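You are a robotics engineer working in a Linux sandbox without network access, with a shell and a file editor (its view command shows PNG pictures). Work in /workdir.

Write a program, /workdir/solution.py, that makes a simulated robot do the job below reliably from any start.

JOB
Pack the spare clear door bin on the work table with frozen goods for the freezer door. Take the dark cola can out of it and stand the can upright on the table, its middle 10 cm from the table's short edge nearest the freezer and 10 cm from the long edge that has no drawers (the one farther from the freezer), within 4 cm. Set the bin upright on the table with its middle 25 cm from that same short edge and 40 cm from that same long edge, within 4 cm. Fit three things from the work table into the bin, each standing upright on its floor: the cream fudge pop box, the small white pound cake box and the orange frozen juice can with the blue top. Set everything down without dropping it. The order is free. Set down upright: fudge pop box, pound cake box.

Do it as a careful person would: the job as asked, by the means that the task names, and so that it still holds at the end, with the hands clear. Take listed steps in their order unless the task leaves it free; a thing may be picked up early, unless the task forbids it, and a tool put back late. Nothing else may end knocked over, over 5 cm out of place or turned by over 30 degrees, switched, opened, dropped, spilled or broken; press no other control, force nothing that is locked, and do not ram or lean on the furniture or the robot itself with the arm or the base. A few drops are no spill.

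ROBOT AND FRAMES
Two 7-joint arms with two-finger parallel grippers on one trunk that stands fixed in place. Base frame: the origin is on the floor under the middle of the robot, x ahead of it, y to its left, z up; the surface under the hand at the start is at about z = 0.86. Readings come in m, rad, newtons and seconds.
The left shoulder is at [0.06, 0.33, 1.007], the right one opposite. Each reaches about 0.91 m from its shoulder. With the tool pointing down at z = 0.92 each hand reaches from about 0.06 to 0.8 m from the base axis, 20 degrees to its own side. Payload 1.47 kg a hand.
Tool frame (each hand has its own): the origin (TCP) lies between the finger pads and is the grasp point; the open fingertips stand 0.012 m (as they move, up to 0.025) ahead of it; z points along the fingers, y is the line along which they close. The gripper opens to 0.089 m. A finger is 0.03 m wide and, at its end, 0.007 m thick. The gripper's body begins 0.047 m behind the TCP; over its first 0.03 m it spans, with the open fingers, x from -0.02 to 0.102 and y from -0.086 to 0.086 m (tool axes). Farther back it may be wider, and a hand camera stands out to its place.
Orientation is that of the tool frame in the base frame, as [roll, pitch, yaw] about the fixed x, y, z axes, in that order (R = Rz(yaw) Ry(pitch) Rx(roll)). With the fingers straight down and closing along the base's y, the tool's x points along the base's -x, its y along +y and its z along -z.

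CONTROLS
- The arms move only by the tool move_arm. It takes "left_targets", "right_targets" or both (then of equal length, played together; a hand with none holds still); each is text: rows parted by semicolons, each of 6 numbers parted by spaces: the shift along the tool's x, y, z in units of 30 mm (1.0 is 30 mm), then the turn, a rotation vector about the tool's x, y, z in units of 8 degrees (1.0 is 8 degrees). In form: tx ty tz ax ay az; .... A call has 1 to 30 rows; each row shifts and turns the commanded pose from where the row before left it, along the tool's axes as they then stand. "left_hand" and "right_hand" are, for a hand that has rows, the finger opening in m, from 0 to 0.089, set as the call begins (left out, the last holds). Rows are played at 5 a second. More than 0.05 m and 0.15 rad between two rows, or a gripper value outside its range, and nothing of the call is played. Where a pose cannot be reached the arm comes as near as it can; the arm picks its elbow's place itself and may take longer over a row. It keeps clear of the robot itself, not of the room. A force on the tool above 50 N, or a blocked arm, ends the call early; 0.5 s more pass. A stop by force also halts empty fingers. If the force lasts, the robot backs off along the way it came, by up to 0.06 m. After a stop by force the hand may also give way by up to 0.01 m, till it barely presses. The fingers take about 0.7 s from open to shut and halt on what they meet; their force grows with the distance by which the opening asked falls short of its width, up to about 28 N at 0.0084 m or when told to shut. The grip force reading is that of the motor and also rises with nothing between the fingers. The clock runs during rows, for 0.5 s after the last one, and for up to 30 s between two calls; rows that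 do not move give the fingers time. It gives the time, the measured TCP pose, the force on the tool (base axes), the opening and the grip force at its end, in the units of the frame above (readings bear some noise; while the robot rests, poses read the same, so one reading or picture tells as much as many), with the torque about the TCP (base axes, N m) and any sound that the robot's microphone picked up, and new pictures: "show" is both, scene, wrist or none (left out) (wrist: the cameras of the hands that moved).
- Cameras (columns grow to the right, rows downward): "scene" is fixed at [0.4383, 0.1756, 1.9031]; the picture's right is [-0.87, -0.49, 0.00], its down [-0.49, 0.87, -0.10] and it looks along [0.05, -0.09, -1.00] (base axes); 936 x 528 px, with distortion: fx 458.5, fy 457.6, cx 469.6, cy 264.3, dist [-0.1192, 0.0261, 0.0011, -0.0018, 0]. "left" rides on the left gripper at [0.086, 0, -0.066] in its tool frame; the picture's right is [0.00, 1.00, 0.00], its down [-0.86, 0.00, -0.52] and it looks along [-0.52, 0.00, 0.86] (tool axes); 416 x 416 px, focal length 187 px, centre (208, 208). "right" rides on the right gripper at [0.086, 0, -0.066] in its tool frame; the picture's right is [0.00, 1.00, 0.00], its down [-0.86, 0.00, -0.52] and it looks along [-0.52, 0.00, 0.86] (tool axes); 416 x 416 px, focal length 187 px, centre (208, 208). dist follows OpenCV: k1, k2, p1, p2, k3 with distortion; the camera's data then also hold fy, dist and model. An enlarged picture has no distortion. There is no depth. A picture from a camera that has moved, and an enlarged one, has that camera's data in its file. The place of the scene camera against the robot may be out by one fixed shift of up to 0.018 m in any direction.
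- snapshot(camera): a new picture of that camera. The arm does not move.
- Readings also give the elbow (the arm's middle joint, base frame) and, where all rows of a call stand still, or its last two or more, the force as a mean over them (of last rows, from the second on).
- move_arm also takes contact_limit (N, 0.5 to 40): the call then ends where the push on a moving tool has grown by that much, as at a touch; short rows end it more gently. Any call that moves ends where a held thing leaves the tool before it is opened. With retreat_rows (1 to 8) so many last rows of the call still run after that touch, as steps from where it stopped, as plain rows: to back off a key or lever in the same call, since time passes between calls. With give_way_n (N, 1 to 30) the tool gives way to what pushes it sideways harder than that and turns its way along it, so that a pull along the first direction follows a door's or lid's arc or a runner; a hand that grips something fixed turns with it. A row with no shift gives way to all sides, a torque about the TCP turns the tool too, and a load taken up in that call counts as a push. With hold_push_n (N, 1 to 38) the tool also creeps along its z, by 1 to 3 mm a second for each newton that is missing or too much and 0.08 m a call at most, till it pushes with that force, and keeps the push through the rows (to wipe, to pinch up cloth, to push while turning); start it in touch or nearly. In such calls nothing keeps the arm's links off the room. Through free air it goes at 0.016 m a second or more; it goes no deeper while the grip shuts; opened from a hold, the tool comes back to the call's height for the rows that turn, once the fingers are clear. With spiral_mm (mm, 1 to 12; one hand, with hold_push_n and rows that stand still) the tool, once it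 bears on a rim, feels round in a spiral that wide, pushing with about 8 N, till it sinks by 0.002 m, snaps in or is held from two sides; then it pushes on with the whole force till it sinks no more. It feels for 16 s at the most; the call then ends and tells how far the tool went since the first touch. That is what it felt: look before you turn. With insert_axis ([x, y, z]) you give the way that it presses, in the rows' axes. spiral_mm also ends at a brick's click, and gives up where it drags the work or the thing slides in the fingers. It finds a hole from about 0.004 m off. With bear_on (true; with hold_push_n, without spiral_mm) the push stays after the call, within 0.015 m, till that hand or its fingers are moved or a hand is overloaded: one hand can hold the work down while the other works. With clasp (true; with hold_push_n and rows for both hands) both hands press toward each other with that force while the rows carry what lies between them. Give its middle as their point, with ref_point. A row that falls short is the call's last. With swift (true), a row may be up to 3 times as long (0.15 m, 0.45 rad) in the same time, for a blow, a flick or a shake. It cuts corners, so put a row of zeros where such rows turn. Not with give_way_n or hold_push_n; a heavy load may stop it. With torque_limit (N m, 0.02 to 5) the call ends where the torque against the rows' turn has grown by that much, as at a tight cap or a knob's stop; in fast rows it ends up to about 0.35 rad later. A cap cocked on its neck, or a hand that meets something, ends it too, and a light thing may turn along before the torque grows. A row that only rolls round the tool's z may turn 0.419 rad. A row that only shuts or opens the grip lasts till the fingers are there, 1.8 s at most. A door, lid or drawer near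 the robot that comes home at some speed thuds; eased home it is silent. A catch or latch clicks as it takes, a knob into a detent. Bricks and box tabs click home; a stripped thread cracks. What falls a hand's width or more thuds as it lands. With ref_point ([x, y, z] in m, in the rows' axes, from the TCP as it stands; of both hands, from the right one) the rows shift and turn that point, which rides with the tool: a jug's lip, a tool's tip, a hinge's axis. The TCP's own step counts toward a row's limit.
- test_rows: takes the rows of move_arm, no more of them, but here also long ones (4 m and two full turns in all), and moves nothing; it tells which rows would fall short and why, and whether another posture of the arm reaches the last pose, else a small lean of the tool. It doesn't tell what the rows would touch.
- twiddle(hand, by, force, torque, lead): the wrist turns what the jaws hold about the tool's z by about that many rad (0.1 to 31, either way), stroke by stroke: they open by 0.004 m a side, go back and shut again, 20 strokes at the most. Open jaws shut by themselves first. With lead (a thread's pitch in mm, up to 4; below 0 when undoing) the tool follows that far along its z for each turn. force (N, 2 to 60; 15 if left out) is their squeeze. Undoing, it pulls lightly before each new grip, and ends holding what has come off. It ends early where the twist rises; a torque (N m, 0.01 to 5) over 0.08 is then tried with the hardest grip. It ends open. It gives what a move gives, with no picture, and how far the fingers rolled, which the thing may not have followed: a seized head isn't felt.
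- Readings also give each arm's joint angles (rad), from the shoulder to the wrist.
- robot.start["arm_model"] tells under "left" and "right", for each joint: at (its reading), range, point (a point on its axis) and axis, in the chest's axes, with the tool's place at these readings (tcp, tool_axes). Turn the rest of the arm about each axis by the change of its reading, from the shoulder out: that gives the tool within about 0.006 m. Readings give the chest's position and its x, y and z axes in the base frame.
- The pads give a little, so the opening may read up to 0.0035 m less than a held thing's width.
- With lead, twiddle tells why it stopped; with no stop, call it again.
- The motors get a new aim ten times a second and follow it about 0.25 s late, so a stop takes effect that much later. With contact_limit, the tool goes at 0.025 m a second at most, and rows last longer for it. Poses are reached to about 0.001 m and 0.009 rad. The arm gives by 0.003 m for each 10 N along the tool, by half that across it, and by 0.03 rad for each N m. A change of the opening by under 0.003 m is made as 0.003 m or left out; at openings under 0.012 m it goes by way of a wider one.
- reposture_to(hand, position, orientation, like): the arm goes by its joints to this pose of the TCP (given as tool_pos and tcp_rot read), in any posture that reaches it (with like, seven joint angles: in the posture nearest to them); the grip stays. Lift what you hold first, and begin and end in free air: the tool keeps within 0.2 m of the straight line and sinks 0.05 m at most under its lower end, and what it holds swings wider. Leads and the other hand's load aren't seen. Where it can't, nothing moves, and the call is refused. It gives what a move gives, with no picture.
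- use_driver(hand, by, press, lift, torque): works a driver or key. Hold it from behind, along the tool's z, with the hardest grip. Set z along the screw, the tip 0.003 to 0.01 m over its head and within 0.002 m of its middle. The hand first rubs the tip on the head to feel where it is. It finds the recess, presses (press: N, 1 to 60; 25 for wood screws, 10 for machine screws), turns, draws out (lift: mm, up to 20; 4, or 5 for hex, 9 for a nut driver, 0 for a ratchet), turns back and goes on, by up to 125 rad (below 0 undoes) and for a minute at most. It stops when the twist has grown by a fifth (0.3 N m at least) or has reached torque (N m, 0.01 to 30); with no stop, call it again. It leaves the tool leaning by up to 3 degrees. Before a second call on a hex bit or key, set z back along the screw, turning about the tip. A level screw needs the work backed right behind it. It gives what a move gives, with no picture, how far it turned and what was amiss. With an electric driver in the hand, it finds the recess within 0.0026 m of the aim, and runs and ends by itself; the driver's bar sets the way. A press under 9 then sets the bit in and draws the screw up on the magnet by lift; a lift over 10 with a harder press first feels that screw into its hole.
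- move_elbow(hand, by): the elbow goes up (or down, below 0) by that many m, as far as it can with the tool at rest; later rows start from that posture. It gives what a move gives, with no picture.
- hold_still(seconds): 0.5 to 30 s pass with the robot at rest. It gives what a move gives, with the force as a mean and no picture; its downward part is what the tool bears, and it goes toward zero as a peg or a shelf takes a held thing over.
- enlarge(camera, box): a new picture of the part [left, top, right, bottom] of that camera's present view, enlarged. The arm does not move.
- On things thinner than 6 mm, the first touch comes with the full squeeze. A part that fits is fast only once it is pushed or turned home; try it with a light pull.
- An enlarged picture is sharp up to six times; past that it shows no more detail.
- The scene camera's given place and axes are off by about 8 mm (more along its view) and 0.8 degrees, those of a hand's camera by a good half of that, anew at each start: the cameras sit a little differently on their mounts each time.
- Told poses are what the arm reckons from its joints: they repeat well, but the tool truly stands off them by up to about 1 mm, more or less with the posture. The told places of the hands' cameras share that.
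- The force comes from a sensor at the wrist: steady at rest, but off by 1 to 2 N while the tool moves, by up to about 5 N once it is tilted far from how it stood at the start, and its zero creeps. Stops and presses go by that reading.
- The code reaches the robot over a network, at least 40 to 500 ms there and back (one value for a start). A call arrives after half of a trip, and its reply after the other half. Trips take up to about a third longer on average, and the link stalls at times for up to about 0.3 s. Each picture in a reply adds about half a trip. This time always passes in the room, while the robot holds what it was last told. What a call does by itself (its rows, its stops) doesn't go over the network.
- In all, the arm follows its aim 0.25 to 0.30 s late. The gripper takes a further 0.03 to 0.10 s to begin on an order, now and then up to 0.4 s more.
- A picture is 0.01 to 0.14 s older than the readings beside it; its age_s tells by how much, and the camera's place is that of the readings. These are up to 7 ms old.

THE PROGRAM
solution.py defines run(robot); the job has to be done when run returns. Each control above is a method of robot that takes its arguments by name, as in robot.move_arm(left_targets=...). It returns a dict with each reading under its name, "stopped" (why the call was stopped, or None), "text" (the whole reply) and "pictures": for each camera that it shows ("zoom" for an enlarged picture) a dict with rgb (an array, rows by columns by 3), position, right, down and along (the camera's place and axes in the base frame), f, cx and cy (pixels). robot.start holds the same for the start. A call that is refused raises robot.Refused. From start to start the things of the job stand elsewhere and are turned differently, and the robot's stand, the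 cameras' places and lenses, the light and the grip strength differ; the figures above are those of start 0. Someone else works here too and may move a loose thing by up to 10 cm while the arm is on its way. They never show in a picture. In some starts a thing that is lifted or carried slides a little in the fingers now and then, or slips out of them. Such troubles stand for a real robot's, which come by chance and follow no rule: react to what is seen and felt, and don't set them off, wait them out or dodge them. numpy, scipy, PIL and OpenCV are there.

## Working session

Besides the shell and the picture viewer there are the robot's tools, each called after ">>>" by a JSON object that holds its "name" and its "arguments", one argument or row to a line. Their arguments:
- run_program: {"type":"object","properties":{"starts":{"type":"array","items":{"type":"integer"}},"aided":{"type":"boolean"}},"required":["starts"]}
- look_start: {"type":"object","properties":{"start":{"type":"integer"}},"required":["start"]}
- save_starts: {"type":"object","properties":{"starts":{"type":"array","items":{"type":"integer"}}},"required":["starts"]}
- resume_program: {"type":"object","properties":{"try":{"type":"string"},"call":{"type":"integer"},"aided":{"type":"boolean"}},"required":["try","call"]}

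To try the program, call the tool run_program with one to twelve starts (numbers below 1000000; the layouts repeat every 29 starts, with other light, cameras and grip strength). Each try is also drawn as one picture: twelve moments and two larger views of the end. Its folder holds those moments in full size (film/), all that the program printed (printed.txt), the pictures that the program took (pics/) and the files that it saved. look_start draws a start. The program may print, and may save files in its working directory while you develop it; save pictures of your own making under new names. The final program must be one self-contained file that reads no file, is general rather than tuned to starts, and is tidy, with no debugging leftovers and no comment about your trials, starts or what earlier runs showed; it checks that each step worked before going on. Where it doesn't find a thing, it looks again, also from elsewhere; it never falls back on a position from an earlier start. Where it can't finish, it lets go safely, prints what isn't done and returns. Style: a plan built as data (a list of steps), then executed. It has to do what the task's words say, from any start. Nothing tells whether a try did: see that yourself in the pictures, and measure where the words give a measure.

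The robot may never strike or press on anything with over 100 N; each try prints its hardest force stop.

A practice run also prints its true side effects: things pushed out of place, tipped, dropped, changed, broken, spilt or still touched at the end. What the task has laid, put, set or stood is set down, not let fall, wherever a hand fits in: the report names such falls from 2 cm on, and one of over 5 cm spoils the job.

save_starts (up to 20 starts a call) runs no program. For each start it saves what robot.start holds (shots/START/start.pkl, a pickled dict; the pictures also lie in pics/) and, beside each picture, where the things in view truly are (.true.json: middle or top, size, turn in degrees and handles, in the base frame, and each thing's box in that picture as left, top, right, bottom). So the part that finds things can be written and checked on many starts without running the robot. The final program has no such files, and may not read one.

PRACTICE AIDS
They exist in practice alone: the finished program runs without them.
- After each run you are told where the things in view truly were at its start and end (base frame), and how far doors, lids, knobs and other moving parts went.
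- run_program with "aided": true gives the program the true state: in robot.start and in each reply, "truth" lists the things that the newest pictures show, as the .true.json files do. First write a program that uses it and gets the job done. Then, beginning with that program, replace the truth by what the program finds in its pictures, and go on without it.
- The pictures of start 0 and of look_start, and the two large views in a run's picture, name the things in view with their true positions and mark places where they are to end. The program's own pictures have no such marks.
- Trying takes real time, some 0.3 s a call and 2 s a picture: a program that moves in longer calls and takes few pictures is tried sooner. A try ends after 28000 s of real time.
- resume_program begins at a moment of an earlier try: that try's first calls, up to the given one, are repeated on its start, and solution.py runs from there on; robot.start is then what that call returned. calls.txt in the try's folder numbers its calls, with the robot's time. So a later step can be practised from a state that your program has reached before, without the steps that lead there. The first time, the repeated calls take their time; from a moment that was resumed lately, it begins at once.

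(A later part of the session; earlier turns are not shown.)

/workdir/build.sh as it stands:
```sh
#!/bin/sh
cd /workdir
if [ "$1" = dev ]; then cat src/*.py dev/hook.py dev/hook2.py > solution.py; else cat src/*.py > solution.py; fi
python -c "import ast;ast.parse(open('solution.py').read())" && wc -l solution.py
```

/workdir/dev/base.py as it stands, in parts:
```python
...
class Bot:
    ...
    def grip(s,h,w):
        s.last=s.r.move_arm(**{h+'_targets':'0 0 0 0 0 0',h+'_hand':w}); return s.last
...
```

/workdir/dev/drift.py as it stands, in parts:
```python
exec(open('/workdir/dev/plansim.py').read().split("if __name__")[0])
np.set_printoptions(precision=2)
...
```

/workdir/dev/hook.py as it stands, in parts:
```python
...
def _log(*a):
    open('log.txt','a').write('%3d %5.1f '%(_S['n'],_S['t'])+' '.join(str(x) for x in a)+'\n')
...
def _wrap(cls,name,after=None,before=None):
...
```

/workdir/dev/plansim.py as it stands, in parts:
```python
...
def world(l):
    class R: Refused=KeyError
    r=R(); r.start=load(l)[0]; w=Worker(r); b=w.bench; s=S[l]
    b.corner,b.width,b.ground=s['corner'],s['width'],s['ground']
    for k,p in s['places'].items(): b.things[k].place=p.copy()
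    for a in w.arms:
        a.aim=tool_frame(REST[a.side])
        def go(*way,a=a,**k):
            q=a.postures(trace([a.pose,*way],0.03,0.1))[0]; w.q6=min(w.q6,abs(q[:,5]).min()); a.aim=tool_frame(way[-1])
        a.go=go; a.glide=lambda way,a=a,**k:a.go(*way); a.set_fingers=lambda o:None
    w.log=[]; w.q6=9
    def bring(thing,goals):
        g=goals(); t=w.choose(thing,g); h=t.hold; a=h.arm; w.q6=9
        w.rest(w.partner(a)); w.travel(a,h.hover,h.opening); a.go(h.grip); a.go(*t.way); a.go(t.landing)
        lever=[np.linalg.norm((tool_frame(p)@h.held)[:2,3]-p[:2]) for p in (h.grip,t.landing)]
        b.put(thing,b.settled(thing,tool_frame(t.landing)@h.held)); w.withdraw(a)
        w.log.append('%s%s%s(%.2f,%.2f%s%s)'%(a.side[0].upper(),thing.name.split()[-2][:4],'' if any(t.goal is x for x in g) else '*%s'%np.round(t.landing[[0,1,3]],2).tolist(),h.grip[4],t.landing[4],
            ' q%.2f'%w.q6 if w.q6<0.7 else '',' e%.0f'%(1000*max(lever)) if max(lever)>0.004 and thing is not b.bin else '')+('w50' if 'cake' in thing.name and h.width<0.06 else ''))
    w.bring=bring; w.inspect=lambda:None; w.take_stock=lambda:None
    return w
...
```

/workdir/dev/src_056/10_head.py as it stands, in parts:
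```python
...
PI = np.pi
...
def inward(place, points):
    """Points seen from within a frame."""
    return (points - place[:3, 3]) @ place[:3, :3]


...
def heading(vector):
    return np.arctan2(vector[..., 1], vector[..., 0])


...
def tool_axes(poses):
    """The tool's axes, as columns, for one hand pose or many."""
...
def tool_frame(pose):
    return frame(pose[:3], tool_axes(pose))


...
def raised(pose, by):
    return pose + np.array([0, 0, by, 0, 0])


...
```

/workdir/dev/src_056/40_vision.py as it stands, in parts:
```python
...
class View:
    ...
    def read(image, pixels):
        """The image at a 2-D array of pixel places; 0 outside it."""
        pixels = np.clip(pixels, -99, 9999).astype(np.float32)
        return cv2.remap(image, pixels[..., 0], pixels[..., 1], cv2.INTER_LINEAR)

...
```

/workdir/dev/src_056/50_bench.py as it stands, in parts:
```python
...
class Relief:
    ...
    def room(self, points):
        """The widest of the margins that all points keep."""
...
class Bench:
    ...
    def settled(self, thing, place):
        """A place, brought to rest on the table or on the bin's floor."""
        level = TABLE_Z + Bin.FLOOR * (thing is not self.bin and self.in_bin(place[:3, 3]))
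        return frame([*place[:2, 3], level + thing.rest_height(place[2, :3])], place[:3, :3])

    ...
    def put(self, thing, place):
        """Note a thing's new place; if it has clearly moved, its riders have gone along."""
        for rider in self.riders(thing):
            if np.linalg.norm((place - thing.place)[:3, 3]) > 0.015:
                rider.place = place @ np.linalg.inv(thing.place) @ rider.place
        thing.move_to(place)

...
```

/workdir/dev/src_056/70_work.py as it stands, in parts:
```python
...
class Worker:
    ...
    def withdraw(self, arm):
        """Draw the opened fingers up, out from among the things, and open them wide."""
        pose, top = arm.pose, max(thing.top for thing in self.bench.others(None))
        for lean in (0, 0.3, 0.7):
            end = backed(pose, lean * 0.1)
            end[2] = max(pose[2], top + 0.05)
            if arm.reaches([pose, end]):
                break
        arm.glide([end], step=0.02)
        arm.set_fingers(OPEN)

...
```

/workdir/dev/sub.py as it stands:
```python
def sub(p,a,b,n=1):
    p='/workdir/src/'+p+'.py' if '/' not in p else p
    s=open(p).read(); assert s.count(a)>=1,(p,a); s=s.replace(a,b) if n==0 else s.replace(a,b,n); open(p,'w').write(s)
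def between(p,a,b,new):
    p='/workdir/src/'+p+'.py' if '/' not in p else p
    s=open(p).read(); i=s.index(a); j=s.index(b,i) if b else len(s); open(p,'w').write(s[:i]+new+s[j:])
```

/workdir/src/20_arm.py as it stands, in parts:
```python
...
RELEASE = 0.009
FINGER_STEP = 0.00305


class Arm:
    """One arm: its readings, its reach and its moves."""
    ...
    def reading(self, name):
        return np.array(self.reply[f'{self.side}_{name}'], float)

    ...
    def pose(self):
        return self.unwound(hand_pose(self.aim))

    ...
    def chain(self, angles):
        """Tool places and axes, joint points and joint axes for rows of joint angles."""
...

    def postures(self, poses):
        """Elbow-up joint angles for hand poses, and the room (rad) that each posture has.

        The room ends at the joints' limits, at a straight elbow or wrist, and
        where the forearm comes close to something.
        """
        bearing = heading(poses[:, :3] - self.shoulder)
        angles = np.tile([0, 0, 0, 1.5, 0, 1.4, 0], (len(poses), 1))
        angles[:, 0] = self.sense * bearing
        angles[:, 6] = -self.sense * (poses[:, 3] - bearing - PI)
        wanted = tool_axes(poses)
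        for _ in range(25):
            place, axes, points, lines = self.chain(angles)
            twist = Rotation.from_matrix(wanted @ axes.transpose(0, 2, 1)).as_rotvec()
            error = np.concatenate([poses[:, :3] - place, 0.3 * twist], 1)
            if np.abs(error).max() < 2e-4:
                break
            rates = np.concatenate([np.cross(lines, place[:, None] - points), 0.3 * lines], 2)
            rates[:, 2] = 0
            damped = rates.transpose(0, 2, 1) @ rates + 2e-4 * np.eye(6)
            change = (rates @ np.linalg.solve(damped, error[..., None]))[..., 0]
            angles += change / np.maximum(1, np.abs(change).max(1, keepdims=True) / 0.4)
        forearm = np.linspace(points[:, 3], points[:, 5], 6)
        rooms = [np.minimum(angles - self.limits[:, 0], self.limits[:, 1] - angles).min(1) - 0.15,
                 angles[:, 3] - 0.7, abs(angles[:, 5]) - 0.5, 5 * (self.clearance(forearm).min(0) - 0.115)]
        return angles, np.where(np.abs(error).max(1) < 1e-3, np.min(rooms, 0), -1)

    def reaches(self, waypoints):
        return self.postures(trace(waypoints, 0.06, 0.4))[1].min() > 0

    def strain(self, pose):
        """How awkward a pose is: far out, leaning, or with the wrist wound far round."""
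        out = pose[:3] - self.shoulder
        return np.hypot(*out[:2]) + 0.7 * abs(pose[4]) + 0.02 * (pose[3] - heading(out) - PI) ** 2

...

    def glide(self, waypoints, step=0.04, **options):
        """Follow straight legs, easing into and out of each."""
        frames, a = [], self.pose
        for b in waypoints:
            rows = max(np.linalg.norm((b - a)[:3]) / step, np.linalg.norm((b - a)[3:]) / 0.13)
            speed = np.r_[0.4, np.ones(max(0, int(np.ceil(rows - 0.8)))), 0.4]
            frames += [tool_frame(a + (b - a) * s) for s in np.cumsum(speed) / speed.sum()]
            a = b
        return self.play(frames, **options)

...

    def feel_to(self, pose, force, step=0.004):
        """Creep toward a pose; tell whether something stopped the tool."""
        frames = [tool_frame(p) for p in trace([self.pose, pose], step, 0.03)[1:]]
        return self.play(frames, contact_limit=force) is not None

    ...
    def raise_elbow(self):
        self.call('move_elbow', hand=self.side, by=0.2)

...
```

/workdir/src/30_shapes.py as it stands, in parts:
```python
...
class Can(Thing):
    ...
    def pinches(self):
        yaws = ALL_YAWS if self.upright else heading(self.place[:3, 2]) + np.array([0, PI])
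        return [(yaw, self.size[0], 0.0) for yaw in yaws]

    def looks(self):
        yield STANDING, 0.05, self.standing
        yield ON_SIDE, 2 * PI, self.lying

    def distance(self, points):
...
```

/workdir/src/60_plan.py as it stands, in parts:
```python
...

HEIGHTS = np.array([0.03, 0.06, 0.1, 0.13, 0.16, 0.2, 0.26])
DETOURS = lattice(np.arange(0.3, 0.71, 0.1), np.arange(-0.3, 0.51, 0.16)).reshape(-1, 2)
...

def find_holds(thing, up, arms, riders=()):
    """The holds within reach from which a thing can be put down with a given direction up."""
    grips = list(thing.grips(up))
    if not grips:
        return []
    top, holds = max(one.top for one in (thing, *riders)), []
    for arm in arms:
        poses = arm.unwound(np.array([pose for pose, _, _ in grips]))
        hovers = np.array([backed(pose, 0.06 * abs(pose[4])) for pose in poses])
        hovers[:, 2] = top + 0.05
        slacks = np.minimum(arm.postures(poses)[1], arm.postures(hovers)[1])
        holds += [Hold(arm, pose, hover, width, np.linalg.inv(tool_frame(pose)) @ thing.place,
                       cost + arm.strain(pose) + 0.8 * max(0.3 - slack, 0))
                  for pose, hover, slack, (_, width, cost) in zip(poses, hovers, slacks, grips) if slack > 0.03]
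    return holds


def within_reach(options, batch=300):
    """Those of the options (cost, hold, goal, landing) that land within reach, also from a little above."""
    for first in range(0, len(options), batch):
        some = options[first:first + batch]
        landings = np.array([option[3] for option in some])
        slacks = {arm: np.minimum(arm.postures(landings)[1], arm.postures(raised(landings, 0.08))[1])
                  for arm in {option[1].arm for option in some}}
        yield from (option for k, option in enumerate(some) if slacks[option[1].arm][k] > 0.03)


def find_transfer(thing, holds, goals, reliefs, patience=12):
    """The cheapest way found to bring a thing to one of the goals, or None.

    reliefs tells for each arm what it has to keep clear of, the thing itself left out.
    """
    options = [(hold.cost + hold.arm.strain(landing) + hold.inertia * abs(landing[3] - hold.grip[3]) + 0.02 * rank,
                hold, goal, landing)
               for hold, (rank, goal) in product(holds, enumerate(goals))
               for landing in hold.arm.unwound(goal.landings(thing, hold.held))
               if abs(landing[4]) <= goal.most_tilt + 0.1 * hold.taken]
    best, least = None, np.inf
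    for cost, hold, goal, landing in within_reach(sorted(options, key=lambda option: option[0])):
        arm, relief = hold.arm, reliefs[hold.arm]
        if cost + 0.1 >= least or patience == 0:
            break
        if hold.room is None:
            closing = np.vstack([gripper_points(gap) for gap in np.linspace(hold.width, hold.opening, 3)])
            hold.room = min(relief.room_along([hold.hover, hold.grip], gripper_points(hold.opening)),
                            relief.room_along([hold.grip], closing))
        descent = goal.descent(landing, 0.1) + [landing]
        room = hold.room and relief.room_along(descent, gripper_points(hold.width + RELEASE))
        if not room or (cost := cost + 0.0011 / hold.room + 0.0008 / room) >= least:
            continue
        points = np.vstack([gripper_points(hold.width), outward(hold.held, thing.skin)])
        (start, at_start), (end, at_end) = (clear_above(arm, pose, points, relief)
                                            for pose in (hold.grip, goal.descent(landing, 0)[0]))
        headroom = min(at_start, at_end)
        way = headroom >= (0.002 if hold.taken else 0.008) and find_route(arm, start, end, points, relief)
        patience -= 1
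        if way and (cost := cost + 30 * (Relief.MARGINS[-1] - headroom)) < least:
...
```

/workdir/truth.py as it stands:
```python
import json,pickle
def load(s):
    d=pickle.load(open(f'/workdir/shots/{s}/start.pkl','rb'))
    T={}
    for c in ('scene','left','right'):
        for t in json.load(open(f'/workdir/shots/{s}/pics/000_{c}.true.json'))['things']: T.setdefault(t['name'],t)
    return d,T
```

```bash
cd /workdir && python - <<'E'
exec(open('dev/sub.py').read())
between('20_arm',"    def postures(self, poses):","    def reaches(self",
'''    def solve(self, angles, places, axes, elbow_up):
        """Turn rows of joint angles the least to give the tool these places and axes.

        Returns the angles, how far each row falls short, and the joints' places.
        """
        for _ in range(25):
            place, now, points, lines = self.chain(angles)
            twist = Rotation.from_matrix(axes @ now.transpose(0, 2, 1)).as_rotvec()
            error = np.concatenate([places - place, 0.3 * twist], 1)
            if np.abs(error).max() < 2e-4:
                break
            rates = np.concatenate([np.cross(lines, place[:, None] - points), 0.3 * lines], 2)
            if elbow_up:
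                rates[:, 2] = 0
            damped = rates.transpose(0, 2, 1) @ rates + 2e-4 * np.eye(6)
            change = (rates @ np.linalg.solve(damped, error[..., None]))[..., 0]
            angles = angles + change / np.maximum(1, np.abs(change).max(1, keepdims=True) / 0.4)
        return angles, np.abs(error).max(1), points

    def forearm_room(self, joints):
        return self.clearance(np.linspace(joints[:, 3], joints[:, 5], 6)).min(0) - FOREARM_GAP

    def postures(self, poses):
        """Elbow-up joint angles for hand poses, and the room (rad) that each posture has.

        The room ends at the joints' limits, at a straight elbow or wrist, and
        where the forearm comes close to something.
        """
        bearing = heading(poses[:, :3] - self.shoulder)
        angles = np.tile([0, 0, 0, 1.5, 0, 1.4, 0], (len(poses), 1))
        angles[:, 0] = self.sense * bearing
        angles[:, 6] = -self.sense * (poses[:, 3] - bearing - PI)
        angles, short, joints = self.solve(angles, poses[:, :3], tool_axes(poses), elbow_up=True)
        rooms = [np.minimum(angles - self.limits[:, 0], self.limits[:, 1] - angles).min(1) - 0.15,
                 angles[:, 3] - 0.7, abs(angles[:, 5]) - 0.15, 5 * self.forearm_room(joints)]
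        return angles, np.where(short < 1e-3, np.min(rooms, 0), -1)

    def safe_stretch(self, frames):
        """How many frames the arm can follow, picking its elbow's place itself, before it comes close to something."""
        angles = self.reading('joint angles')[None]
        for count, goal in enumerate(frames):
            angles, _, joints = self.solve(angles, goal[:3, 3], goal[:3, :3], elbow_up=False)
            if self.forearm_room(joints) < 0:
                return max(count, 1)
        return len(frames)

''')
between('20_arm',"    def glide(self, waypoints","    def feel_to(self",
'''    def eased(self, waypoints, step):
        """Tool frames along straight legs, easing into and out of each."""
        frames, a = [], self.pose
        for b in waypoints:
            rows = max(np.linalg.norm((b - a)[:3]) / step, np.linalg.norm((b - a)[3:]) / 0.13)
            speed = np.r_[0.4, np.ones(max(0, int(np.ceil(rows - 0.8)))), 0.4]
            frames += [tool_frame(a + (b - a) * s) for s in np.cumsum(speed) / speed.sum()]
            a = b
        return frames

    def go(self, *waypoints, step=0.04, opening=None):
        """Move through free air; raise the elbow on the way if it strays, and leave it up."""
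        frames, stopped = self.eased(waypoints, step), None
        while frames and not stopped:
            count = self.safe_stretch(frames)
            stopped, frames = self.play(frames[:count], opening), frames[count:]
            if frames or np.linalg.norm(self.reading('elbow') - self.joints(self.pose)[3]) > 0.05:
                self.raise_elbow()
        if stopped:
            raise (Loosened if 'left the tool' in stopped else Setback)(f'{self.side} arm: {stopped}')

''')
sub('20_arm',"FINGER_STEP = 0.00305\n","FINGER_STEP = 0.00305\nFOREARM_GAP = 0.115\n")
sub('70_work',"arm.glide([end], step=0.02)","arm.play(arm.eased([end], step=0.02))")
between('60_plan',"def within_reach(options","def find_transfer(",
'''def within_reach(options, batch=300):
    """Those of the options (cost, hold, goal, landing) that land within reach, each with the arm's room there."""
    for first in range(0, len(options), batch):
        some = options[first:first + batch]
        landings = np.array([option[3] for option in some])
        slacks = {arm: np.minimum(arm.postures(landings)[1], arm.postures(raised(landings, 0.08))[1])
                  for arm in {option[1].arm for option in some}}
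        for k, option in enumerate(some):
            if (slack := slacks[option[1].arm][k]) > LEAST_SLACK:
                yield *option, slack


''')
sub('60_plan',"for cost, hold, goal, landing in within_reach(","for cost, hold, goal, landing, slack in within_reach(")
sub('60_plan',"(cost := cost + 0.0011 / hold.room + 0.0008 / room)","(cost := cost + cramp(slack) + 0.0011 / hold.room + 0.0008 / room)")
sub('60_plan',"cost + arm.strain(pose) + 0.8 * max(0.3 - slack, 0))","cost + arm.strain(pose) + cramp(slack))")
sub('60_plan',"in zip(poses, hovers, slacks, grips) if slack > 0.03]","in zip(poses, hovers, slacks, grips) if slack > LEAST_SLACK]")
sub('60_plan',"def find_holds(",'''def cramp(slack):
    """The cost of a posture with little room."""
    return 0.8 * max(0.3 - slack, 0)


def find_holds(''')
sub('60_plan',"HEIGHTS = np","LEAST_SLACK = 0.03\nHEIGHTS = np")
p='/workdir/dev/plansim.py'
sub(p,"a.go=go; a.glide=lambda way,a=a,**k:a.go(*way); a.set_fingers=lambda o:None",
"""def play(frames,opening=None,a=a,**k):
            q=a.reading('joint angles')[None]
            for f in frames:
                q,_,j=a.solve(q,f[:3,3],f[:3,:3],False); w.q6=min(w.q6,abs(q[0,5])); w.ey=min(w.ey,a.forearm_room(j)[0]+0.115)
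            a.aim=frames[-1]; a.reply={a.side+'_joint angles':q[0],a.side+'_elbow':j[0,3]}
        def up(a=a):
            w.ups+=1; a.reply={a.side+'_joint angles':a.postures(a.pose[None])[0][0],a.side+'_elbow':a.joints(a.pose)[3]}
        def ss(fr,a=a):
            n=Arm.safe_stretch(a,fr); w.splits+=n<len(fr); return n
        a.play=play; a.raise_elbow=up; a.safe_stretch=ss; a.set_fingers=lambda o:None; w.ups=0; up()""")
sub(p,"a=h.arm; w.q6=9","a=h.arm; w.q6=w.ey=9; w.splits=0")
sub(p,"b.put(thing,b.settled(thing,tool_frame(t.landing)@h.held))","thing.place=b.settled(thing,tool_frame(t.landing)@h.held)")
sub(p,"('w50' if","(' SPLIT%d'%w.splits if w.splits else '')+(' c%.2f'%w.ey if w.ey<0.13 else '')+('w50' if")
E
python dev/plansim.py
```

```text
0 Rcola Ldoor Ljuic Lcake Rpop  2s
1 Lcola Ldoor Ljuic Lcake Rpop(-0.20,-0.20)  3s
2 Rcola(-0.20,-0.20) Ldoor Ljuic Lcake(-0.20,-0.20) Rpop(-0.20,-0.20)  3s
3 Rcola(-0.20,-0.20) Ldoor Ljuic Lcake Rpop  10s
4 Rcola Ldoor Ljuic Lcake*[0.53, 0.35, 3.53]w50 Lcake*[0.51, 0.36, 2.75](0.50,-1.07 q0.05 e20) c0.13w50 Lcake(0,0 q0.32) Rpop  3s
5 Lcola Ldoor Ljuic(-0.20,-0.20) Lcake*[0.5, 0.44, 2.75](-0.95,-0.95 q0.59) Lcake Rpop(-0.20,-0.20)  4s
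6 Rcola Ldoor Ljuic*[0.5, 0.36, 2.75](0.50,-1.07 q0.58 e30) Ljuic(0,0 q0.44) Lcake Rpop  3s
7 Rcola(-0.20,-0.20) Ldoor Ljuic Lcake Rpop  4s
8 Lcola*[0.53, 0.35, 2.36] Lcola Ldoor Ljuic Lcake*[0.53, 0.35, 3.93](-0.80,-0.80 q0.24) Lcake Rpop  46s
9 Rcola(-0.20,-0.20) Ldoor Ljuic Lcake*[0.53, 0.35, 2.75](-0.50,-0.50 q0.49) Lcake Rpop  3s
10 Rcola(-0.20,-0.20) Ldoor Ljuic Lcake Lpop  4s
11 Lcola Ldoor Ljuic Lcake Lpop  3s
12 Rcola Ldoor Ljuic Lcake Lpop(-0.20,-0.20)  6s
13 Rcola Ldoor Ljuic Lcake Rpop  3s
14 Rcola Ldoor Ljuic Lcake(-0.20,-0.20) Rpop  5s
16 Lcola Ldoor Ljuic Lcake Rpop(-0.35,-0.35)  3s
17 Rcola Ldoor Ljuic Lcake Rpop  7s
18 Lcola Ldoor Ljuic Lcake Rpop  5s
19 Rcola(-0.20,-0.20) Ldoor Ljuic Lcake Rpop  5s
20 Lcola Ldoor Ljuic Lcake Lpop  2s
21 Lcola Ldoor Ljuic Lcake*[0.5, 0.5, 3.93](-0.50,-0.50 q0.47) Lcake Lpop(-0.20,-0.20)  3s
22 Rcola(-0.20,-0.20) Ldoor Ljuic Lcake Rpop  3s
23 Lcola Ldoor Ljuic Lcake Rpop  3s
24 Rcola(-0.20,-0.20) Ldoor Ljuic Lcake Rpop  3s
25 Lcola Ldoor Ljuic Lcake(-0.35,-0.35) Rpop  15s
26 Lcola(-0.35,-0.35 q0.66) Ldoor Ljuic Lcake Rpop(-0.20,-0.20)  3s
27 Rcola(-0.20,-0.20) Ldoor Ljuic Lcake(-0.20,-0.20) Rpop  3s
28 Lcola Ldoor Ljuic Lcake*[0.53, 0.38, 2.75](-0.50,-0.50 q0.53) Lcake Rpop(-0.20,-0.20)  3s
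```

```bash
cd /workdir && python - <<'E'
exec(open('dev/sub.py').read())
sub('30_shapes',"""        return [(yaw, self.size[0], 0.0) for yaw in yaws]
""","""        return [(yaw, self.size[0], 0.0) for yaw in yaws]

    def grips(self, up):
        \"\"\"Those in which the pads reach its widest part.\"\"\"
        return (grip for grip in super().grips(up) if np.hypot(*inward(self.place, grip[0][:3])[:2]) < 0.025)
""")
E
python dev/plansim.py 4 6 && cat >> dev/hook2.py <<'E'
_wrap(Arm,'safe_stretch',lambda s,r,f:r<len(f) and _log('   SPLIT',r,len(f)))
E
./build.sh dev
```

```text
4 Rcola Ldoor Ljuic Lcake*[0.53, 0.35, 3.53]w50 Lcake*[0.51, 0.36, 2.75](0.50,-1.07 q0.05 e20) c0.13w50 Lcake(0,0 q0.32) Rpop  3s
6 Rcola Ldoor Lcake*[0.5, 0.41, 1.96] Ljuic*[0.37, 0.33, 1.96](0.50,-1.07 e13) SPLIT1 c0.12 Ljuic c0.13 Lcake Rpop  6s
1897 solution.py
```

>>> {"name": "run_program", "arguments": {
  "starts": [149,33,91,120,62,202018,217997,784628,541407,756645,648593,180649],
  "aided": true
}}

```text
start 149: the program ran to its end; ended at 510 s after 312 calls; force stops 0; side effects: none; picture: runs/060_start149/film.png
truly, at the start (base frame, m): drink can middle [0.56, 0.034, 0.921], turned 90.0 degrees; work table top [0.9, 0.1, 0.86], turned 90.0 degrees; door bin middle [0.563, 0.034, 0.908], turned 90.0 degrees; fudge pop box middle [0.609, -0.192, 0.922], turned 27.0 degrees; spare door bin top [0.56, 0.034, 0.863], turned 90.0 degrees; pound cake box middle [0.697, 0.38, 0.897], turned 50.0 degrees; frozen juice can middle [0.547, 0.431, 0.915], turned 98.0 degrees
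truly, at the end (base frame, m): drink can middle [0.302, -0.201, 0.917], turned 90.0 degrees; work table top [0.9, 0.1, 0.86], turned 90.0 degrees; door bin middle [0.452, 0.1, 0.908], turned 90.0 degrees; fudge pop box middle [0.482, 0.108, 0.926], turned 90.0 degrees; spare door bin top [0.45, 0.1, 0.863], turned 90.0 degrees; pound cake box middle [0.419, 0.045, 0.926], turned -89.0 degrees; frozen juice can middle [0.418, 0.156, 0.919], turned 122.0 degrees
truly, parts that move: cloth drawer slides from 0 (shut) to 360 (open) mm: -0 at the start, -0 to -0 on the way, -0 at the end

start 33: the program ran to its end; ended at 394 s after 215 calls; force stops 0; side effects: none; picture: runs/060_start33/film.png
truly, at the start (base frame, m): drink can middle [0.56, 0.034, 0.921], turned 90.0 degrees; work table top [0.9, 0.1, 0.86], turned 90.0 degrees; door bin middle [0.563, 0.034, 0.908], turned 90.0 degrees; fudge pop box middle [0.609, -0.192, 0.922], turned 27.0 degrees; spare door bin top [0.56, 0.034, 0.863], turned 90.0 degrees; pound cake box middle [0.697, 0.38, 0.897], turned 50.0 degrees; frozen juice can middle [0.547, 0.431, 0.915], turned 98.0 degrees
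truly, at the end (base frame, m): drink can middle [0.304, -0.199, 0.917], turned 90.0 degrees; work table top [0.9, 0.1, 0.86], turned 90.0 degrees; door bin middle [0.456, 0.101, 0.908], turned 90.0 degrees; fudge pop box middle [0.609, -0.192, 0.922], turned 27.0 degrees; spare door bin top [0.454, 0.101, 0.863], turned 90.0 degrees; pound cake box middle [0.528, 0.348, 0.922], turned -157.0 degrees; frozen juice can middle [0.422, 0.159, 0.919], turned 98.0 degrees
truly, parts that move: cloth drawer slides from 0 (shut) to 360 (open) mm: -0 at the start, -0 to -0 on the way, -0 at the end
Setback: left arm: the arm fell short
Setback: left arm: the arm fell short
Setback: left arm: the arm fell short
Setback: left arm: the arm fell short
Setback: left arm: the arm fell short
Not done: stand the pound cake box in the bin
Not done: stand the fudge pop box in the bin

start 91: the program ran to its end; ended at 637 s after 320 calls; force stops 0; side effects: none; picture: runs/060_start91/film.png
truly, at the start (base frame, m): drink can middle [0.56, 0.034, 0.921], turned 90.0 degrees; work table top [0.9, 0.1, 0.86], turned 90.0 degrees; door bin middle [0.562, 0.034, 0.908], turned 90.0 degrees; fudge pop box middle [0.609, -0.192, 0.922], turned 27.0 degrees; spare door bin top [0.56, 0.034, 0.863], turned 90.0 degrees; pound cake box middle [0.697, 0.38, 0.897], turned 50.0 degrees; frozen juice can middle [0.547, 0.431, 0.915], turned 98.0 degrees
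truly, at the end (base frame, m): drink can middle [0.301, -0.202, 0.917], turned 90.0 degrees; work table top [0.9, 0.1, 0.86], turned 90.0 degrees; door bin middle [0.453, 0.099, 0.908], turned 90.0 degrees; fudge pop box middle [0.48, 0.103, 0.926], turned 90.0 degrees; spare door bin top [0.451, 0.099, 0.863], turned 90.0 degrees; pound cake box middle [0.417, 0.044, 0.926], turned 90.0 degrees; frozen juice can middle [0.418, 0.156, 0.919], turned 98.0 degrees
truly, parts that move: cloth drawer slides from 0 (shut) to 360 (open) mm: -0 at the start, -0 to -0 on the way, -0 at the end

start 120: the program ran to its end; ended at 300 s after 188 calls; force stops 0; side effects: none; picture: runs/060_start120/film.png
truly, at the start (base frame, m): drink can middle [0.56, 0.034, 0.921], turned 90.0 degrees; work table top [0.9, 0.1, 0.86], turned 90.0 degrees; door bin middle [0.562, 0.034, 0.908], turned 90.0 degrees; fudge pop box middle [0.609, -0.192, 0.922], turned 27.0 degrees; spare door bin top [0.56, 0.034, 0.863], turned 90.0 degrees; pound cake box middle [0.697, 0.38, 0.897], turned 50.0 degrees; frozen juice can middle [0.547, 0.431, 0.915], turned 98.0 degrees
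truly, at the end (base frame, m): drink can middle [0.304, -0.201, 0.917], turned 89.0 degrees; work table top [0.9, 0.1, 0.86], turned 90.0 degrees; door bin middle [0.453, 0.101, 0.908], turned 90.0 degrees; fudge pop box middle [0.609, -0.192, 0.922], turned 27.0 degrees; spare door bin top [0.451, 0.101, 0.863], turned 90.0 degrees; pound cake box middle [0.53, 0.349, 0.922], turned -157.0 degrees; frozen juice can middle [0.419, 0.159, 0.919], turned 99.0 degrees
truly, parts that move: cloth drawer slides from 0 (shut) to 360 (open) mm: -0 at the start, -0 to -0 on the way, -0 at the end
Setback: left arm: the arm fell short
Setback: left arm: the arm fell short
Setback: left arm: the arm fell short
Setback: left arm: the arm fell short
Setback: left arm: the arm fell short
Not done: stand the pound cake box in the bin
Not done: stand the fudge pop box in the bin

start 62: the program ran to its end; ended at 703 s after 377 calls; force stops 0; side effects: none; picture: runs/060_start62/film.png
truly, at the start (base frame, m): drink can middle [0.56, 0.034, 0.921], turned 90.0 degrees; work table top [0.9, 0.1, 0.86], turned 90.0 degrees; door bin middle [0.563, 0.034, 0.908], turned 90.0 degrees; fudge pop box middle [0.609, -0.192, 0.922], turned 27.0 degrees; spare door bin top [0.56, 0.034, 0.863], turned 90.0 degrees; pound cake box middle [0.697, 0.38, 0.897], turned 50.0 degrees; frozen juice can middle [0.547, 0.431, 0.915], turned 98.0 degrees
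truly, at the end (base frame, m): drink can middle [0.3, -0.201, 0.917], turned 89.0 degrees; work table top [0.9, 0.1, 0.86], turned 90.0 degrees; door bin middle [0.451, 0.1, 0.908], turned 90.0 degrees; fudge pop box middle [0.479, 0.106, 0.926], turned 91.0 degrees; spare door bin top [0.448, 0.1, 0.863], turned 90.0 degrees; pound cake box middle [0.416, 0.043, 0.926], turned -90.0 degrees; frozen juice can middle [0.415, 0.158, 0.919], turned 98.0 degrees
truly, parts that move: cloth drawer slides from 0 (shut) to 360 (open) mm: -0 at the start, -0 to -0 on the way, -0 at the end

start 202018: the program ran to its end; ended at 400 s after 217 calls; force stops 0; side effects: none; picture: runs/060_start202018/film.png
truly, at the start (base frame, m): drink can middle [0.56, 0.034, 0.921], turned 90.0 degrees; work table top [0.9, 0.1, 0.86], turned 90.0 degrees; door bin middle [0.562, 0.034, 0.908], turned 90.0 degrees; fudge pop box middle [0.609, -0.192, 0.922], turned 27.0 degrees; spare door bin top [0.56, 0.034, 0.863], turned 90.0 degrees; pound cake box middle [0.697, 0.38, 0.897], turned 50.0 degrees; frozen juice can middle [0.547, 0.431, 0.915], turned 98.0 degrees
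truly, at the end (base frame, m): drink can middle [0.305, -0.195, 0.917], turned 90.0 degrees; work table top [0.9, 0.1, 0.86], turned 90.0 degrees; door bin middle [0.453, 0.101, 0.908], turned 91.0 degrees; fudge pop box middle [0.609, -0.192, 0.922], turned 27.0 degrees; spare door bin top [0.451, 0.101, 0.863], turned 91.0 degrees; pound cake box middle [0.532, 0.348, 0.922], turned -158.0 degrees; frozen juice can middle [0.418, 0.161, 0.919], turned 99.0 degrees
truly, parts that move: cloth drawer slides from 0 (shut) to 360 (open) mm: -0 at the start, -0 to -0 on the way, -0 at the end
Setback: left arm: the arm fell short
Setback: left arm: the arm fell short
Setback: left arm: the arm fell short
Setback: left arm: the arm fell short
Setback: left arm: the arm fell short
Not done: stand the pound cake box in the bin
Not done: stand the fudge pop box in the bin

start 217997: the program ran to its end; ended at 409 s after 254 calls; force stops 0; side effects: none; picture: runs/060_start217997/film.png
truly, at the start (base frame, m): drink can middle [0.56, 0.034, 0.921], turned 90.0 degrees; work table top [0.9, 0.1, 0.86], turned 90.0 degrees; door bin middle [0.563, 0.034, 0.908], turned 90.0 degrees; fudge pop box middle [0.609, -0.192, 0.922], turned 27.0 degrees; spare door bin top [0.56, 0.034, 0.863], turned 90.0 degrees; pound cake box middle [0.697, 0.38, 0.897], turned 50.0 degrees; frozen juice can middle [0.547, 0.431, 0.915], turned 98.0 degrees
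truly, at the end (base frame, m): drink can middle [0.3, -0.201, 0.917], turned 90.0 degrees; work table top [0.9, 0.1, 0.86], turned 90.0 degrees; door bin middle [0.448, 0.1, 0.908], turned 90.0 degrees; fudge pop box middle [0.477, 0.11, 0.926], turned 91.0 degrees; spare door bin top [0.446, 0.1, 0.863], turned 90.0 degrees; pound cake box middle [0.413, 0.046, 0.926], turned -90.0 degrees; frozen juice can middle [0.415, 0.157, 0.919], turned 98.0 degrees
truly, parts that move: cloth drawer slides from 0 (shut) to 360 (open) mm: -0 at the start, -0 to -0 on the way, -0 at the end

start 784628: the program ran to its end; ended at 505 s after 270 calls; force stops 0; side effects: none; picture: runs/060_start784628/film.png
truly, at the start (base frame, m): drink can middle [0.56, 0.034, 0.921], turned 90.0 degrees; work table top [0.9, 0.1, 0.86], turned 90.0 degrees; door bin middle [0.563, 0.034, 0.908], turned 90.0 degrees; fudge pop box middle [0.609, -0.192, 0.922], turned 27.0 degrees; spare door bin top [0.56, 0.034, 0.863], turned 90.0 degrees; pound cake box middle [0.697, 0.38, 0.897], turned 50.0 degrees; frozen juice can middle [0.547, 0.431, 0.915], turned 98.0 degrees
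truly, at the end (base frame, m): drink can middle [0.303, -0.201, 0.917], turned 91.0 degrees; work table top [0.9, 0.1, 0.86], turned 90.0 degrees; door bin middle [0.453, 0.101, 0.908], turned 90.0 degrees; fudge pop box middle [0.478, 0.107, 0.926], turned 90.0 degrees; spare door bin top [0.45, 0.101, 0.863], turned 90.0 degrees; pound cake box middle [0.419, 0.045, 0.926], turned -90.0 degrees; frozen juice can middle [0.419, 0.159, 0.919], turned 99.0 degrees
truly, parts that move: cloth drawer slides from 0 (shut) to 360 (open) mm: -0 at the start, -0 to -0 on the way, -0 at the end

start 541407: the program ran to its end; ended at 451 s after 248 calls; force stops 0; side effects: none; picture: runs/060_start541407/film.png
truly, at the start (base frame, m): drink can middle [0.56, 0.033, 0.921], turned 90.0 degrees; work table top [0.9, 0.1, 0.86], turned 90.0 degrees; door bin middle [0.562, 0.033, 0.908], turned 90.0 degrees; fudge pop box middle [0.53, -0.241, 0.922], turned -10.0 degrees; spare door bin top [0.56, 0.033, 0.863], turned 90.0 degrees; pound cake box middle [0.684, 0.34, 0.922], turned 19.0 degrees; frozen juice can middle [0.627, 0.296, 0.891], turned -164.0 degrees
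truly, at the end (base frame, m): drink can middle [0.3, -0.201, 0.917], turned 90.0 degrees; work table top [0.9, 0.1, 0.86], turned 90.0 degrees; door bin middle [0.451, 0.098, 0.908], turned 90.0 degrees; fudge pop box middle [0.478, 0.105, 0.926], turned 90.0 degrees; spare door bin top [0.449, 0.098, 0.863], turned 90.0 degrees; pound cake box middle [0.416, 0.042, 0.926], turned 90.0 degrees; frozen juice can middle [0.417, 0.156, 0.919], turned 120.0 degrees
truly, parts that move: cloth drawer slides from 0 (shut) to 360 (open) mm: -0 at the start, -0 to -0 on the way, -0 at the end

start 756645: the program ran to its end; ended at 506 s after 279 calls; force stops 0; side effects: none; picture: runs/060_start756645/film.png
truly, at the start (base frame, m): drink can middle [0.56, 0.033, 0.921], turned 90.0 degrees; work table top [0.9, 0.1, 0.86], turned 90.0 degrees; door bin middle [0.562, 0.033, 0.908], turned 90.0 degrees; fudge pop box middle [0.53, -0.241, 0.922], turned -10.0 degrees; spare door bin top [0.56, 0.033, 0.863], turned 90.0 degrees; pound cake box middle [0.684, 0.34, 0.922], turned 19.0 degrees; frozen juice can middle [0.627, 0.296, 0.891], turned -164.0 degrees
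truly, at the end (base frame, m): drink can middle [0.301, -0.201, 0.917], turned 89.0 degrees; work table top [0.9, 0.1, 0.86], turned 90.0 degrees; door bin middle [0.45, 0.098, 0.908], turned 90.0 degrees; fudge pop box middle [0.479, 0.106, 0.926], turned 90.0 degrees; spare door bin top [0.447, 0.098, 0.863], turned 90.0 degrees; pound cake box middle [0.415, 0.044, 0.926], turned 90.0 degrees; frozen juice can middle [0.416, 0.156, 0.919], turned 121.0 degrees
truly, parts that move: cloth drawer slides from 0 (shut) to 360 (open) mm: -0 at the start, -0 to -0 on the way, -0 at the end

start 648593: the program ran to its end; ended at 398 s after 237 calls; force stops 0; side effects: none; picture: runs/060_start648593/film.png
truly, at the start (base frame, m): drink can middle [0.675, 0.1, 0.921], turned 90.0 degrees; work table top [0.95, 0.1, 0.86], turned 90.0 degrees; door bin middle [0.678, 0.1, 0.908], turned 90.0 degrees; fudge pop box middle [0.546, -0.145, 0.922], turned -31.0 degrees; spare door bin top [0.675, 0.1, 0.863], turned 90.0 degrees; pound cake box middle [0.895, 0.453, 0.922], turned 104.0 degrees; frozen juice can middle [0.343, 0.267, 0.915], turned -77.0 degrees; chicken bite box middle [0.955, -0.19, 0.995], turned 176.0 degrees
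truly, at the end (base frame, m): drink can middle [0.351, -0.201, 0.917], turned 89.0 degrees; work table top [0.95, 0.1, 0.86], turned 90.0 degrees; door bin middle [0.498, 0.098, 0.908], turned 91.0 degrees; fudge pop box middle [0.526, 0.109, 0.926], turned 91.0 degrees; spare door bin top [0.496, 0.098, 0.863], turned 91.0 degrees; pound cake box middle [0.463, 0.044, 0.926], turned 90.0 degrees; frozen juice can middle [0.464, 0.158, 0.919], turned -79.0 degrees
truly, parts that move: cloth drawer slides from 0 (shut) to 360 (open) mm: -0 at the start, -0 to -0 on the way, -0 at the end

start 180649: the program ran to its end; ended at 444 s after 218 calls; force stops 0; side effects: none; picture: runs/060_start180649/film.png
truly, at the start (base frame, m): drink can middle [0.675, 0.1, 0.921], turned 90.0 degrees; work table top [0.95, 0.1, 0.86], turned 90.0 degrees; door bin middle [0.678, 0.1, 0.908], turned 90.0 degrees; fudge pop box middle [0.546, -0.145, 0.922], turned -31.0 degrees; spare door bin top [0.675, 0.1, 0.863], turned 90.0 degrees; pound cake box middle [0.895, 0.453, 0.922], turned 104.0 degrees; frozen juice can middle [0.343, 0.268, 0.915], turned -78.0 degrees
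truly, at the end (base frame, m): drink can middle [0.351, -0.2, 0.917], turned 112.0 degrees; work table top [0.95, 0.1, 0.86], turned 90.0 degrees; door bin middle [0.502, 0.101, 0.908], turned 90.0 degrees; fudge pop box middle [0.53, 0.11, 0.926], turned 90.0 degrees; spare door bin top [0.499, 0.101, 0.863], turned 90.0 degrees; pound cake box middle [0.468, 0.047, 0.926], turned 90.0 degrees; frozen juice can middle [0.468, 0.159, 0.919], turned -78.0 degrees
truly, parts that move: cloth drawer slides from 0 (shut) to 360 (open) mm: -0 at the start, -0 to -0 on the way, -0 at the end
```

```bash
cd /workdir && for s in 120; do awk '$1>=140' runs/060_start$s/log.txt | grep -vE 'locate|top ' | cut -c1-170 | head -30; awk '$1>=158 && $1<=186' runs/060_start$s/joints.txt | cut -d'|' -f1; done; grep -H -E "PLAN pound|FORCE|TEST|SETBACK|SPLIT" runs/060_*/log.txt | awk -F: '{split($1,a,"/"); if(a[2]!=p){printf "\n%s:",a[2]; p=a[2]}; s=$2; if(s~/PLAN/){match(s,/[-0-9.]+\] w 0\.[0-9]+/); printf " [%s]",substr(s,RSTART,RLENGTH)} else if(s~/FORCE/){match(s,/FORCE.*/); printf " F%s",substr(s,RSTART+6)} else if(s~/SETBACK/){printf " SB"} else if(s~/SPLIT/){printf " SP"} else {match(s,/slid.*/); printf " (%s)",substr(s,RSTART+5)}}' | sed 's/ at /@/g; s/ True//g; s/False/X/g' | cut -c1-400
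```

```text
151 244.5    squeezed 0.043 3.3
157 252.7    FORCE 3.4 at 43.0
158 253.7    STOP move_arm stopped in row 1 (left hand): the held thing left the tool; the commanded pose is now the  []
160 264.2    touch [ 0.3 -0.3  5.7] [-0.3 -0.1  0. ]
160 264.2    TEST slid 2 True
160 264.2 plan pound cake box left [0.548, 0.357, 0.919, 3.534, 0.504] w 0.05 to [0.51, 0.341, 0.942, 3.534, -1.067] spot 0.1s
165 271.9 load pound cake box slid [-1.9 -0.1  1.8] -0 deg err [-0.9 -0.4  0.8 -0.5] tilt 0/0  0.96/48 w 0.0427 3.6N
165 271.9 plan pound cake box left [0.51, 0.341, 0.968, 3.534, -1.067] w 0.05 to [0.51, 0.341, 0.945, 3.534, -1.069] spot 0.1s
171 279.5    touch [-0.2 -0.8 12.2] [ 0.3 -1.3 -0.2]
176 283.4 refit pound cake box True err [-0.2  0.4  0.5 -0.2] tilt 0/0 0.85/67
176 283.4 PLAN pound cake box left [0.53, 0.349, 0.957, 1.969, 0.0] w 0.075 to [0.417, 0.047, 0.96, 3.142, 0.0] GOAL 0.2s
178 288.4 SETBACK in travel left arm: the arm fell short
178 288.4 PLAN pound cake box left [0.53, 0.349, 0.957, 1.969, 0.0] w 0.075 to [0.417, 0.047, 0.96, 3.142, 0.0] GOAL 0.3s
180 290.6 SETBACK in travel left arm: the arm fell short
180 290.6 PLAN pound cake box left [0.53, 0.349, 0.957, 1.969, 0.0] w 0.075 to [0.417, 0.047, 0.96, 3.142, 0.0] GOAL 0.2s
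182 292.7 SETBACK in travel left arm: the arm fell short
182 292.7 PLAN pound cake box left [0.53, 0.349, 0.957, 1.969, 0.0] w 0.075 to [0.417, 0.047, 0.96, 3.142, 0.0] GOAL 0.2s
184 294.9 SETBACK in travel left arm: the arm fell short
184 294.9 PLAN pound cake box left [0.53, 0.349, 0.957, 1.969, 0.0] w 0.075 to [0.417, 0.047, 0.96, 3.142, 0.0] GOAL 0.2s
186 297.0 SETBACK in travel left arm: the arm fell short
188 300.4 SETBACK in travel left arm: the arm fell short
158 move_arm [0.55, 0.36, 0.93, 0.24, 0.36, 1.24, -0.23, 0.51, 0.14, 1.46, 0.08, 1.66, 0.29] 
159 hold_still [0.55, 0.36, 0.93, 0.24, 0.36, 1.24, -0.23, 0.51, 0.14, 1.46, 0.08, 1.66, 0.29] 
160 move_arm [0.55, 0.36, 0.92, 0.25, 0.37, 1.24, -0.23, 0.52, 0.14, 1.47, 0.08, 1.64, 0.29] 
161 move_arm [0.55, 0.36, 0.94, 0.24, 0.36, 1.24, -0.23, 0.5, 0.14, 1.43, 0.08, 1.7, 0.3] 
162 move_arm [0.51, 0.34, 0.97, 0.03, 0.13, 1.22, -1.17, -0.83, 1.15, 2.88, -0.48, -0.42, 1.19] 
163 move_elbow [0.51, 0.34, 0.97, 0.07, 0.26, 1.3, -0.89, -0.2, 1.32, 2.76, 1.07, -0.66, -0.31] 
166 move_arm [0.51, 0.34, 0.97, 0.06, 0.26, 1.3, -0.87, -0.22, 1.3, 2.76, 1.08, -0.63, -0.31] 
167 move_elbow [0.51, 0.34, 0.97, 0.08, 0.29, 1.3, -0.61, -0.1, 1.06, 2.74, 1.12, -0.74, -0.4] 
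168 move_arm [0.51, 0.34, 0.96, 0.1, 0.3, 1.3, -0.62, -0.02, 1.07, 2.75, 1.08, -0.82, -0.39] 
169 move_arm [0.51, 0.34, 0.96, 0.1, 0.3, 1.3, -0.62, -0.02, 1.07, 2.75, 1.08, -0.82, -0.39] 
170 move_arm [0.51, 0.34, 0.96, 0.1, 0.3, 1.3, -0.62, -0.02, 1.07, 2.75, 1.08, -0.82, -0.39] 
171 move_arm [0.51, 0.34, 0.94, 0.13, 0.32, 1.3, -0.61, 0.09, 1.06, 2.75, 1.04, -0.93, -0.38] 
172 move_arm [0.51, 0.34, 0.94, 0.13, 0.32, 1.3, -0.61, 0.09, 1.06, 2.75, 1.04, -0.93, -0.38] 
173 move_arm [0.51, 0.34, 1.04, 0.01, 0.24, 1.29, -0.61, -0.41, 1.01, 2.58, 1.6, -0.43, -0.88] 
174 move_arm [0.51, 0.34, 1.04, 0.01, 0.24, 1.29, -0.6, -0.41, 1.01, 2.58, 1.6, -0.43, -0.88] 
177 move_arm [0.52, 0.35, 1.04, 0.25, 0.51, 1.14, 2.21, -1.18, -1.14, 1.56, 1.97, -1.66, -3.06] 
178 move_elbow [0.52, 0.35, 1.04, 0.25, 0.51, 1.14, 2.21, -1.17, -1.14, 1.56, 1.97, -1.66, -3.06] 
179 move_arm [0.52, 0.34, 1.04, 0.25, 0.51, 1.14, 2.2, -1.18, -1.14, 1.57, 1.97, -1.65, -3.06] 
180 move_elbow [0.52, 0.34, 1.04, 0.25, 0.51, 1.14, 2.2, -1.18, -1.14, 1.57, 1.97, -1.65, -3.06] 
181 move_arm [0.52, 0.34, 1.04, 0.25, 0.51, 1.14, 2.21, -1.17, -1.15, 1.58, 1.97, -1.66, -3.06] 
182 move_elbow [0.52, 0.34, 1.04, 0.25, 0.51, 1.14, 2.21, -1.17, -1.15, 1.58, 1.97, -1.66, -3.06] 
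183 move_arm [0.52, 0.34, 1.04, 0.25, 0.51, 1.14, 2.2, -1.17, -1.15, 1.59, 1.97, -1.65, -3.05] 
184 move_elbow [0.52, 0.34, 1.04, 0.25, 0.51, 1.14, 2.2, -1.17, -1.15, 1.59, 1.97, -1.65, -3.05] 
185 move_arm [0.52, 0.34, 1.04, 0.26, 0.51, 1.14, 2.21, -1.17, -1.15, 1.58, 1.97, -1.66, -3.06] 
186 move_elbow [0.52, 0.34, 1.04, 0.26, 0.51, 1.14, 2.21, -1.17, -1.15, 1.58, 1.97, -1.66, -3.06] 

060_start120: [0.0] w 0.05] F3.7@43.0 (1) [0.5] w 0.05] F3.4@43.0 (2) [0.0] w 0.075] SB [0.0] w 0.075] SB [0.0] w 0.075] SB [0.0] w 0.075] SB [0.0] w 0.075] SB SB
060_start149: [0.0] w 0.05] F3.4@43.2 (-1) [0.5] w 0.05] F1.7@43.5 F1.9@43.5 F2.6@42.0 F2.9@41.5 (4 X) F2.9@41.5 (2) [0.0] w 0.075] F3.8@64.7 (1) F7.9@48.1 (-0)
060_start180649: [-0.8] w 0.075] F3.6@64.4 (-1) [0.0] w 0.075] F4.2@64.4 (2) F9.3@48.0 (1)
060_start202018: [0.0] w 0.05] F2.7@44.0 F3.4@43.3 (1) [0.5] w 0.05] F2.6@44.4 F3.2@43.3 (2) [0.0] w 0.075] SB [0.0] w 0.075] SB [0.0] w 0.075] SB [0.0] w 0.075] SB [0.0] w 0.075] SB SB
060_start217997: [0.0] w 0.05] F3.8@43.0 (2) [0.5] w 0.05] F3.6@43.0 (1) [0.0] w 0.075] F4.4@64.4 (2) F9.8@47.9 (-1)
060_start33: [0.0] w 0.05] F2.7@43.7 F3.8@42.3 (0) [0.5] w 0.05] F3.1@43.0 F3.6@43.7 (3) [0.0] w 0.075] SB [0.0] w 0.075] SB [0.0] w 0.075] SB [0.0] w 0.075] SB [0.0] w 0.075] SB SB
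060_start541407: SB [0.0] w 0.075] F3.3@65.9 (2) SP [0.0] w 0.075] F3.7@65.5 (2) F6.1@48.4 (0)
060_start62: [0.0] w 0.05] F2.0@42.8 F2.9@41.6 F3.1@41.6 (9 X) F3.4@40.8 (1) [0.5] w 0.05] F2.6@42.0 F2.4@42.0 F3.3@41.2 (8 X) F3.4@41.2 (5 X) F4.0@40.4 (1) [0.0] w 0.075] F2.7@64.8 F4.3@62.8 (1) F10.5@47.6 (1)
060_start648593: [-0.8] w 0.075] F3.8@64.1 (2) [0.0] w 0.075] F2.2@64.7 F3.1@63.2 (1) F9.7@47.6 (1)
060_start756645: SB [0.0] w 0.075] F2.5@65.0 F3.0@63.5 (-1) SP [0.0] w 0.075] F2.7@64.2 F3.1@62.7 (1) F6.3@46.7 (1)
060_start784628: [0.0] w 0.05] F3.7@43.3 (-0) [0.5] w 0.05] F3.7@43.3 (1) [0.0] w 0.075] F3.2@65.2 F4.0@64.4 (2) F9.1@47.6 (0)
060_start91: [0.0] w 0.05] F2.8@43.7 F3.2@43.7 (-0) [0.5] w 0.05] F3.0@43.7 F2.9@43.1 F3.0@43.1 (11 X) F3.8@42.5 (1) [0.0] w 0.075] F3.6@65.7 (2) F2.3@65.1 F7.1@48.0 (0)
```

```bash
cd /workdir && python - <<'E'
exec(open('dev/sub.py').read())
sub('20_arm',"abs(angles[:, 5]) - 0.15, 5 *","angles[:, 5] - 0.3, 1.9 - abs(angles[:, 4]), 5 *")
p='/workdir/dev/plansim.py'
sub(p,"+('w50' if","+(' q3=%.1f'%w.q3 if w.q3>1 else '')+(' '+str(np.round(a.postures(np.array([h.hover,h.grip,t.landing,t.way[-1]]))[0][:,4:6],2).tolist()).replace(' ','') if abs(t.landing[4])>0.45 else '')+('w50' if")
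sub(p,"w.q6=min(w.q6,abs(q[0,5]));","w.q6=min(w.q6,q[0,5]); w.q3=max(w.q3,abs(q[0,2]));")
sub(p,"w.splits=0","w.splits=w.q3=0")
E
python dev/plansim.py 4 5 6 8 9 21 28
```

```text
4 Rcola Ldoor Ljuic Lcake*[0.53, 0.35, 3.53]w50 Lcake*[0.52, 0.36, 2.36](0.50,-1.07 q0.54 e20) [[0.13,1.85],[0.13,1.64],[1.45,0.98],[1.4,0.99]]w50 Lcake(0,0 q0.48) q3=1.2 Rpop q3=1.1  3s
5 Lcola Ldoor Ljuic(-0.20,-0.20) Lcake*[0.5, 0.44, 2.75](-0.95,-0.95 q0.59) [[0.97,1.04],[1.0,0.95],[1.48,0.65],[1.38,0.66]] Lcake q3=1.8 Rpop(-0.20,-0.20) q3=2.0  5s
6 Rcola Ldoor Lcake*[0.5, 0.41, 1.96] Ljuic*[0.37, 0.33, 1.96](0.50,-1.07 e13) SPLIT1 c0.12 [[-0.4,1.64],[-0.41,1.46],[1.03,1.37],[1.01,1.42]] Ljuic c0.13 Lcake Rpop  5s
8 Lcola*[0.53, 0.35, 2.36] Lcola Ldoor Ljuic Lcake*[0.53, 0.35, 3.93](-0.80,-0.80 q0.24) [[-0.18,0.44],[-0.19,0.4],[-1.13,0.69],[-1.06,0.73]] Lcake Rpop q3=1.2  49s
9 Rcola(-0.20,-0.20) Ldoor Ljuic Lcake*[0.53, 0.35, 2.36](-0.50,-0.50) [[0.35,1.09],[0.38,0.91],[0.62,0.75],[0.58,0.81]] Lcake q3=1.4 Rpop  3s
21 Lcola Ldoor Ljuic Lcake*[0.5, 0.5, 4.32](-0.50,-0.50) [[-0.36,1.06],[-0.4,0.89],[-0.62,0.73],[-0.58,0.8]] Lcake Lpop(-0.20,-0.20)  3s
28 Lcola Ldoor Ljuic Lcake*[0.53, 0.38, 2.36](-0.50,-0.50) [[0.33,1.0],[0.37,0.83],[0.62,0.79],[0.59,0.85]] Lcake Rpop(-0.20,-0.20)  3s
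```

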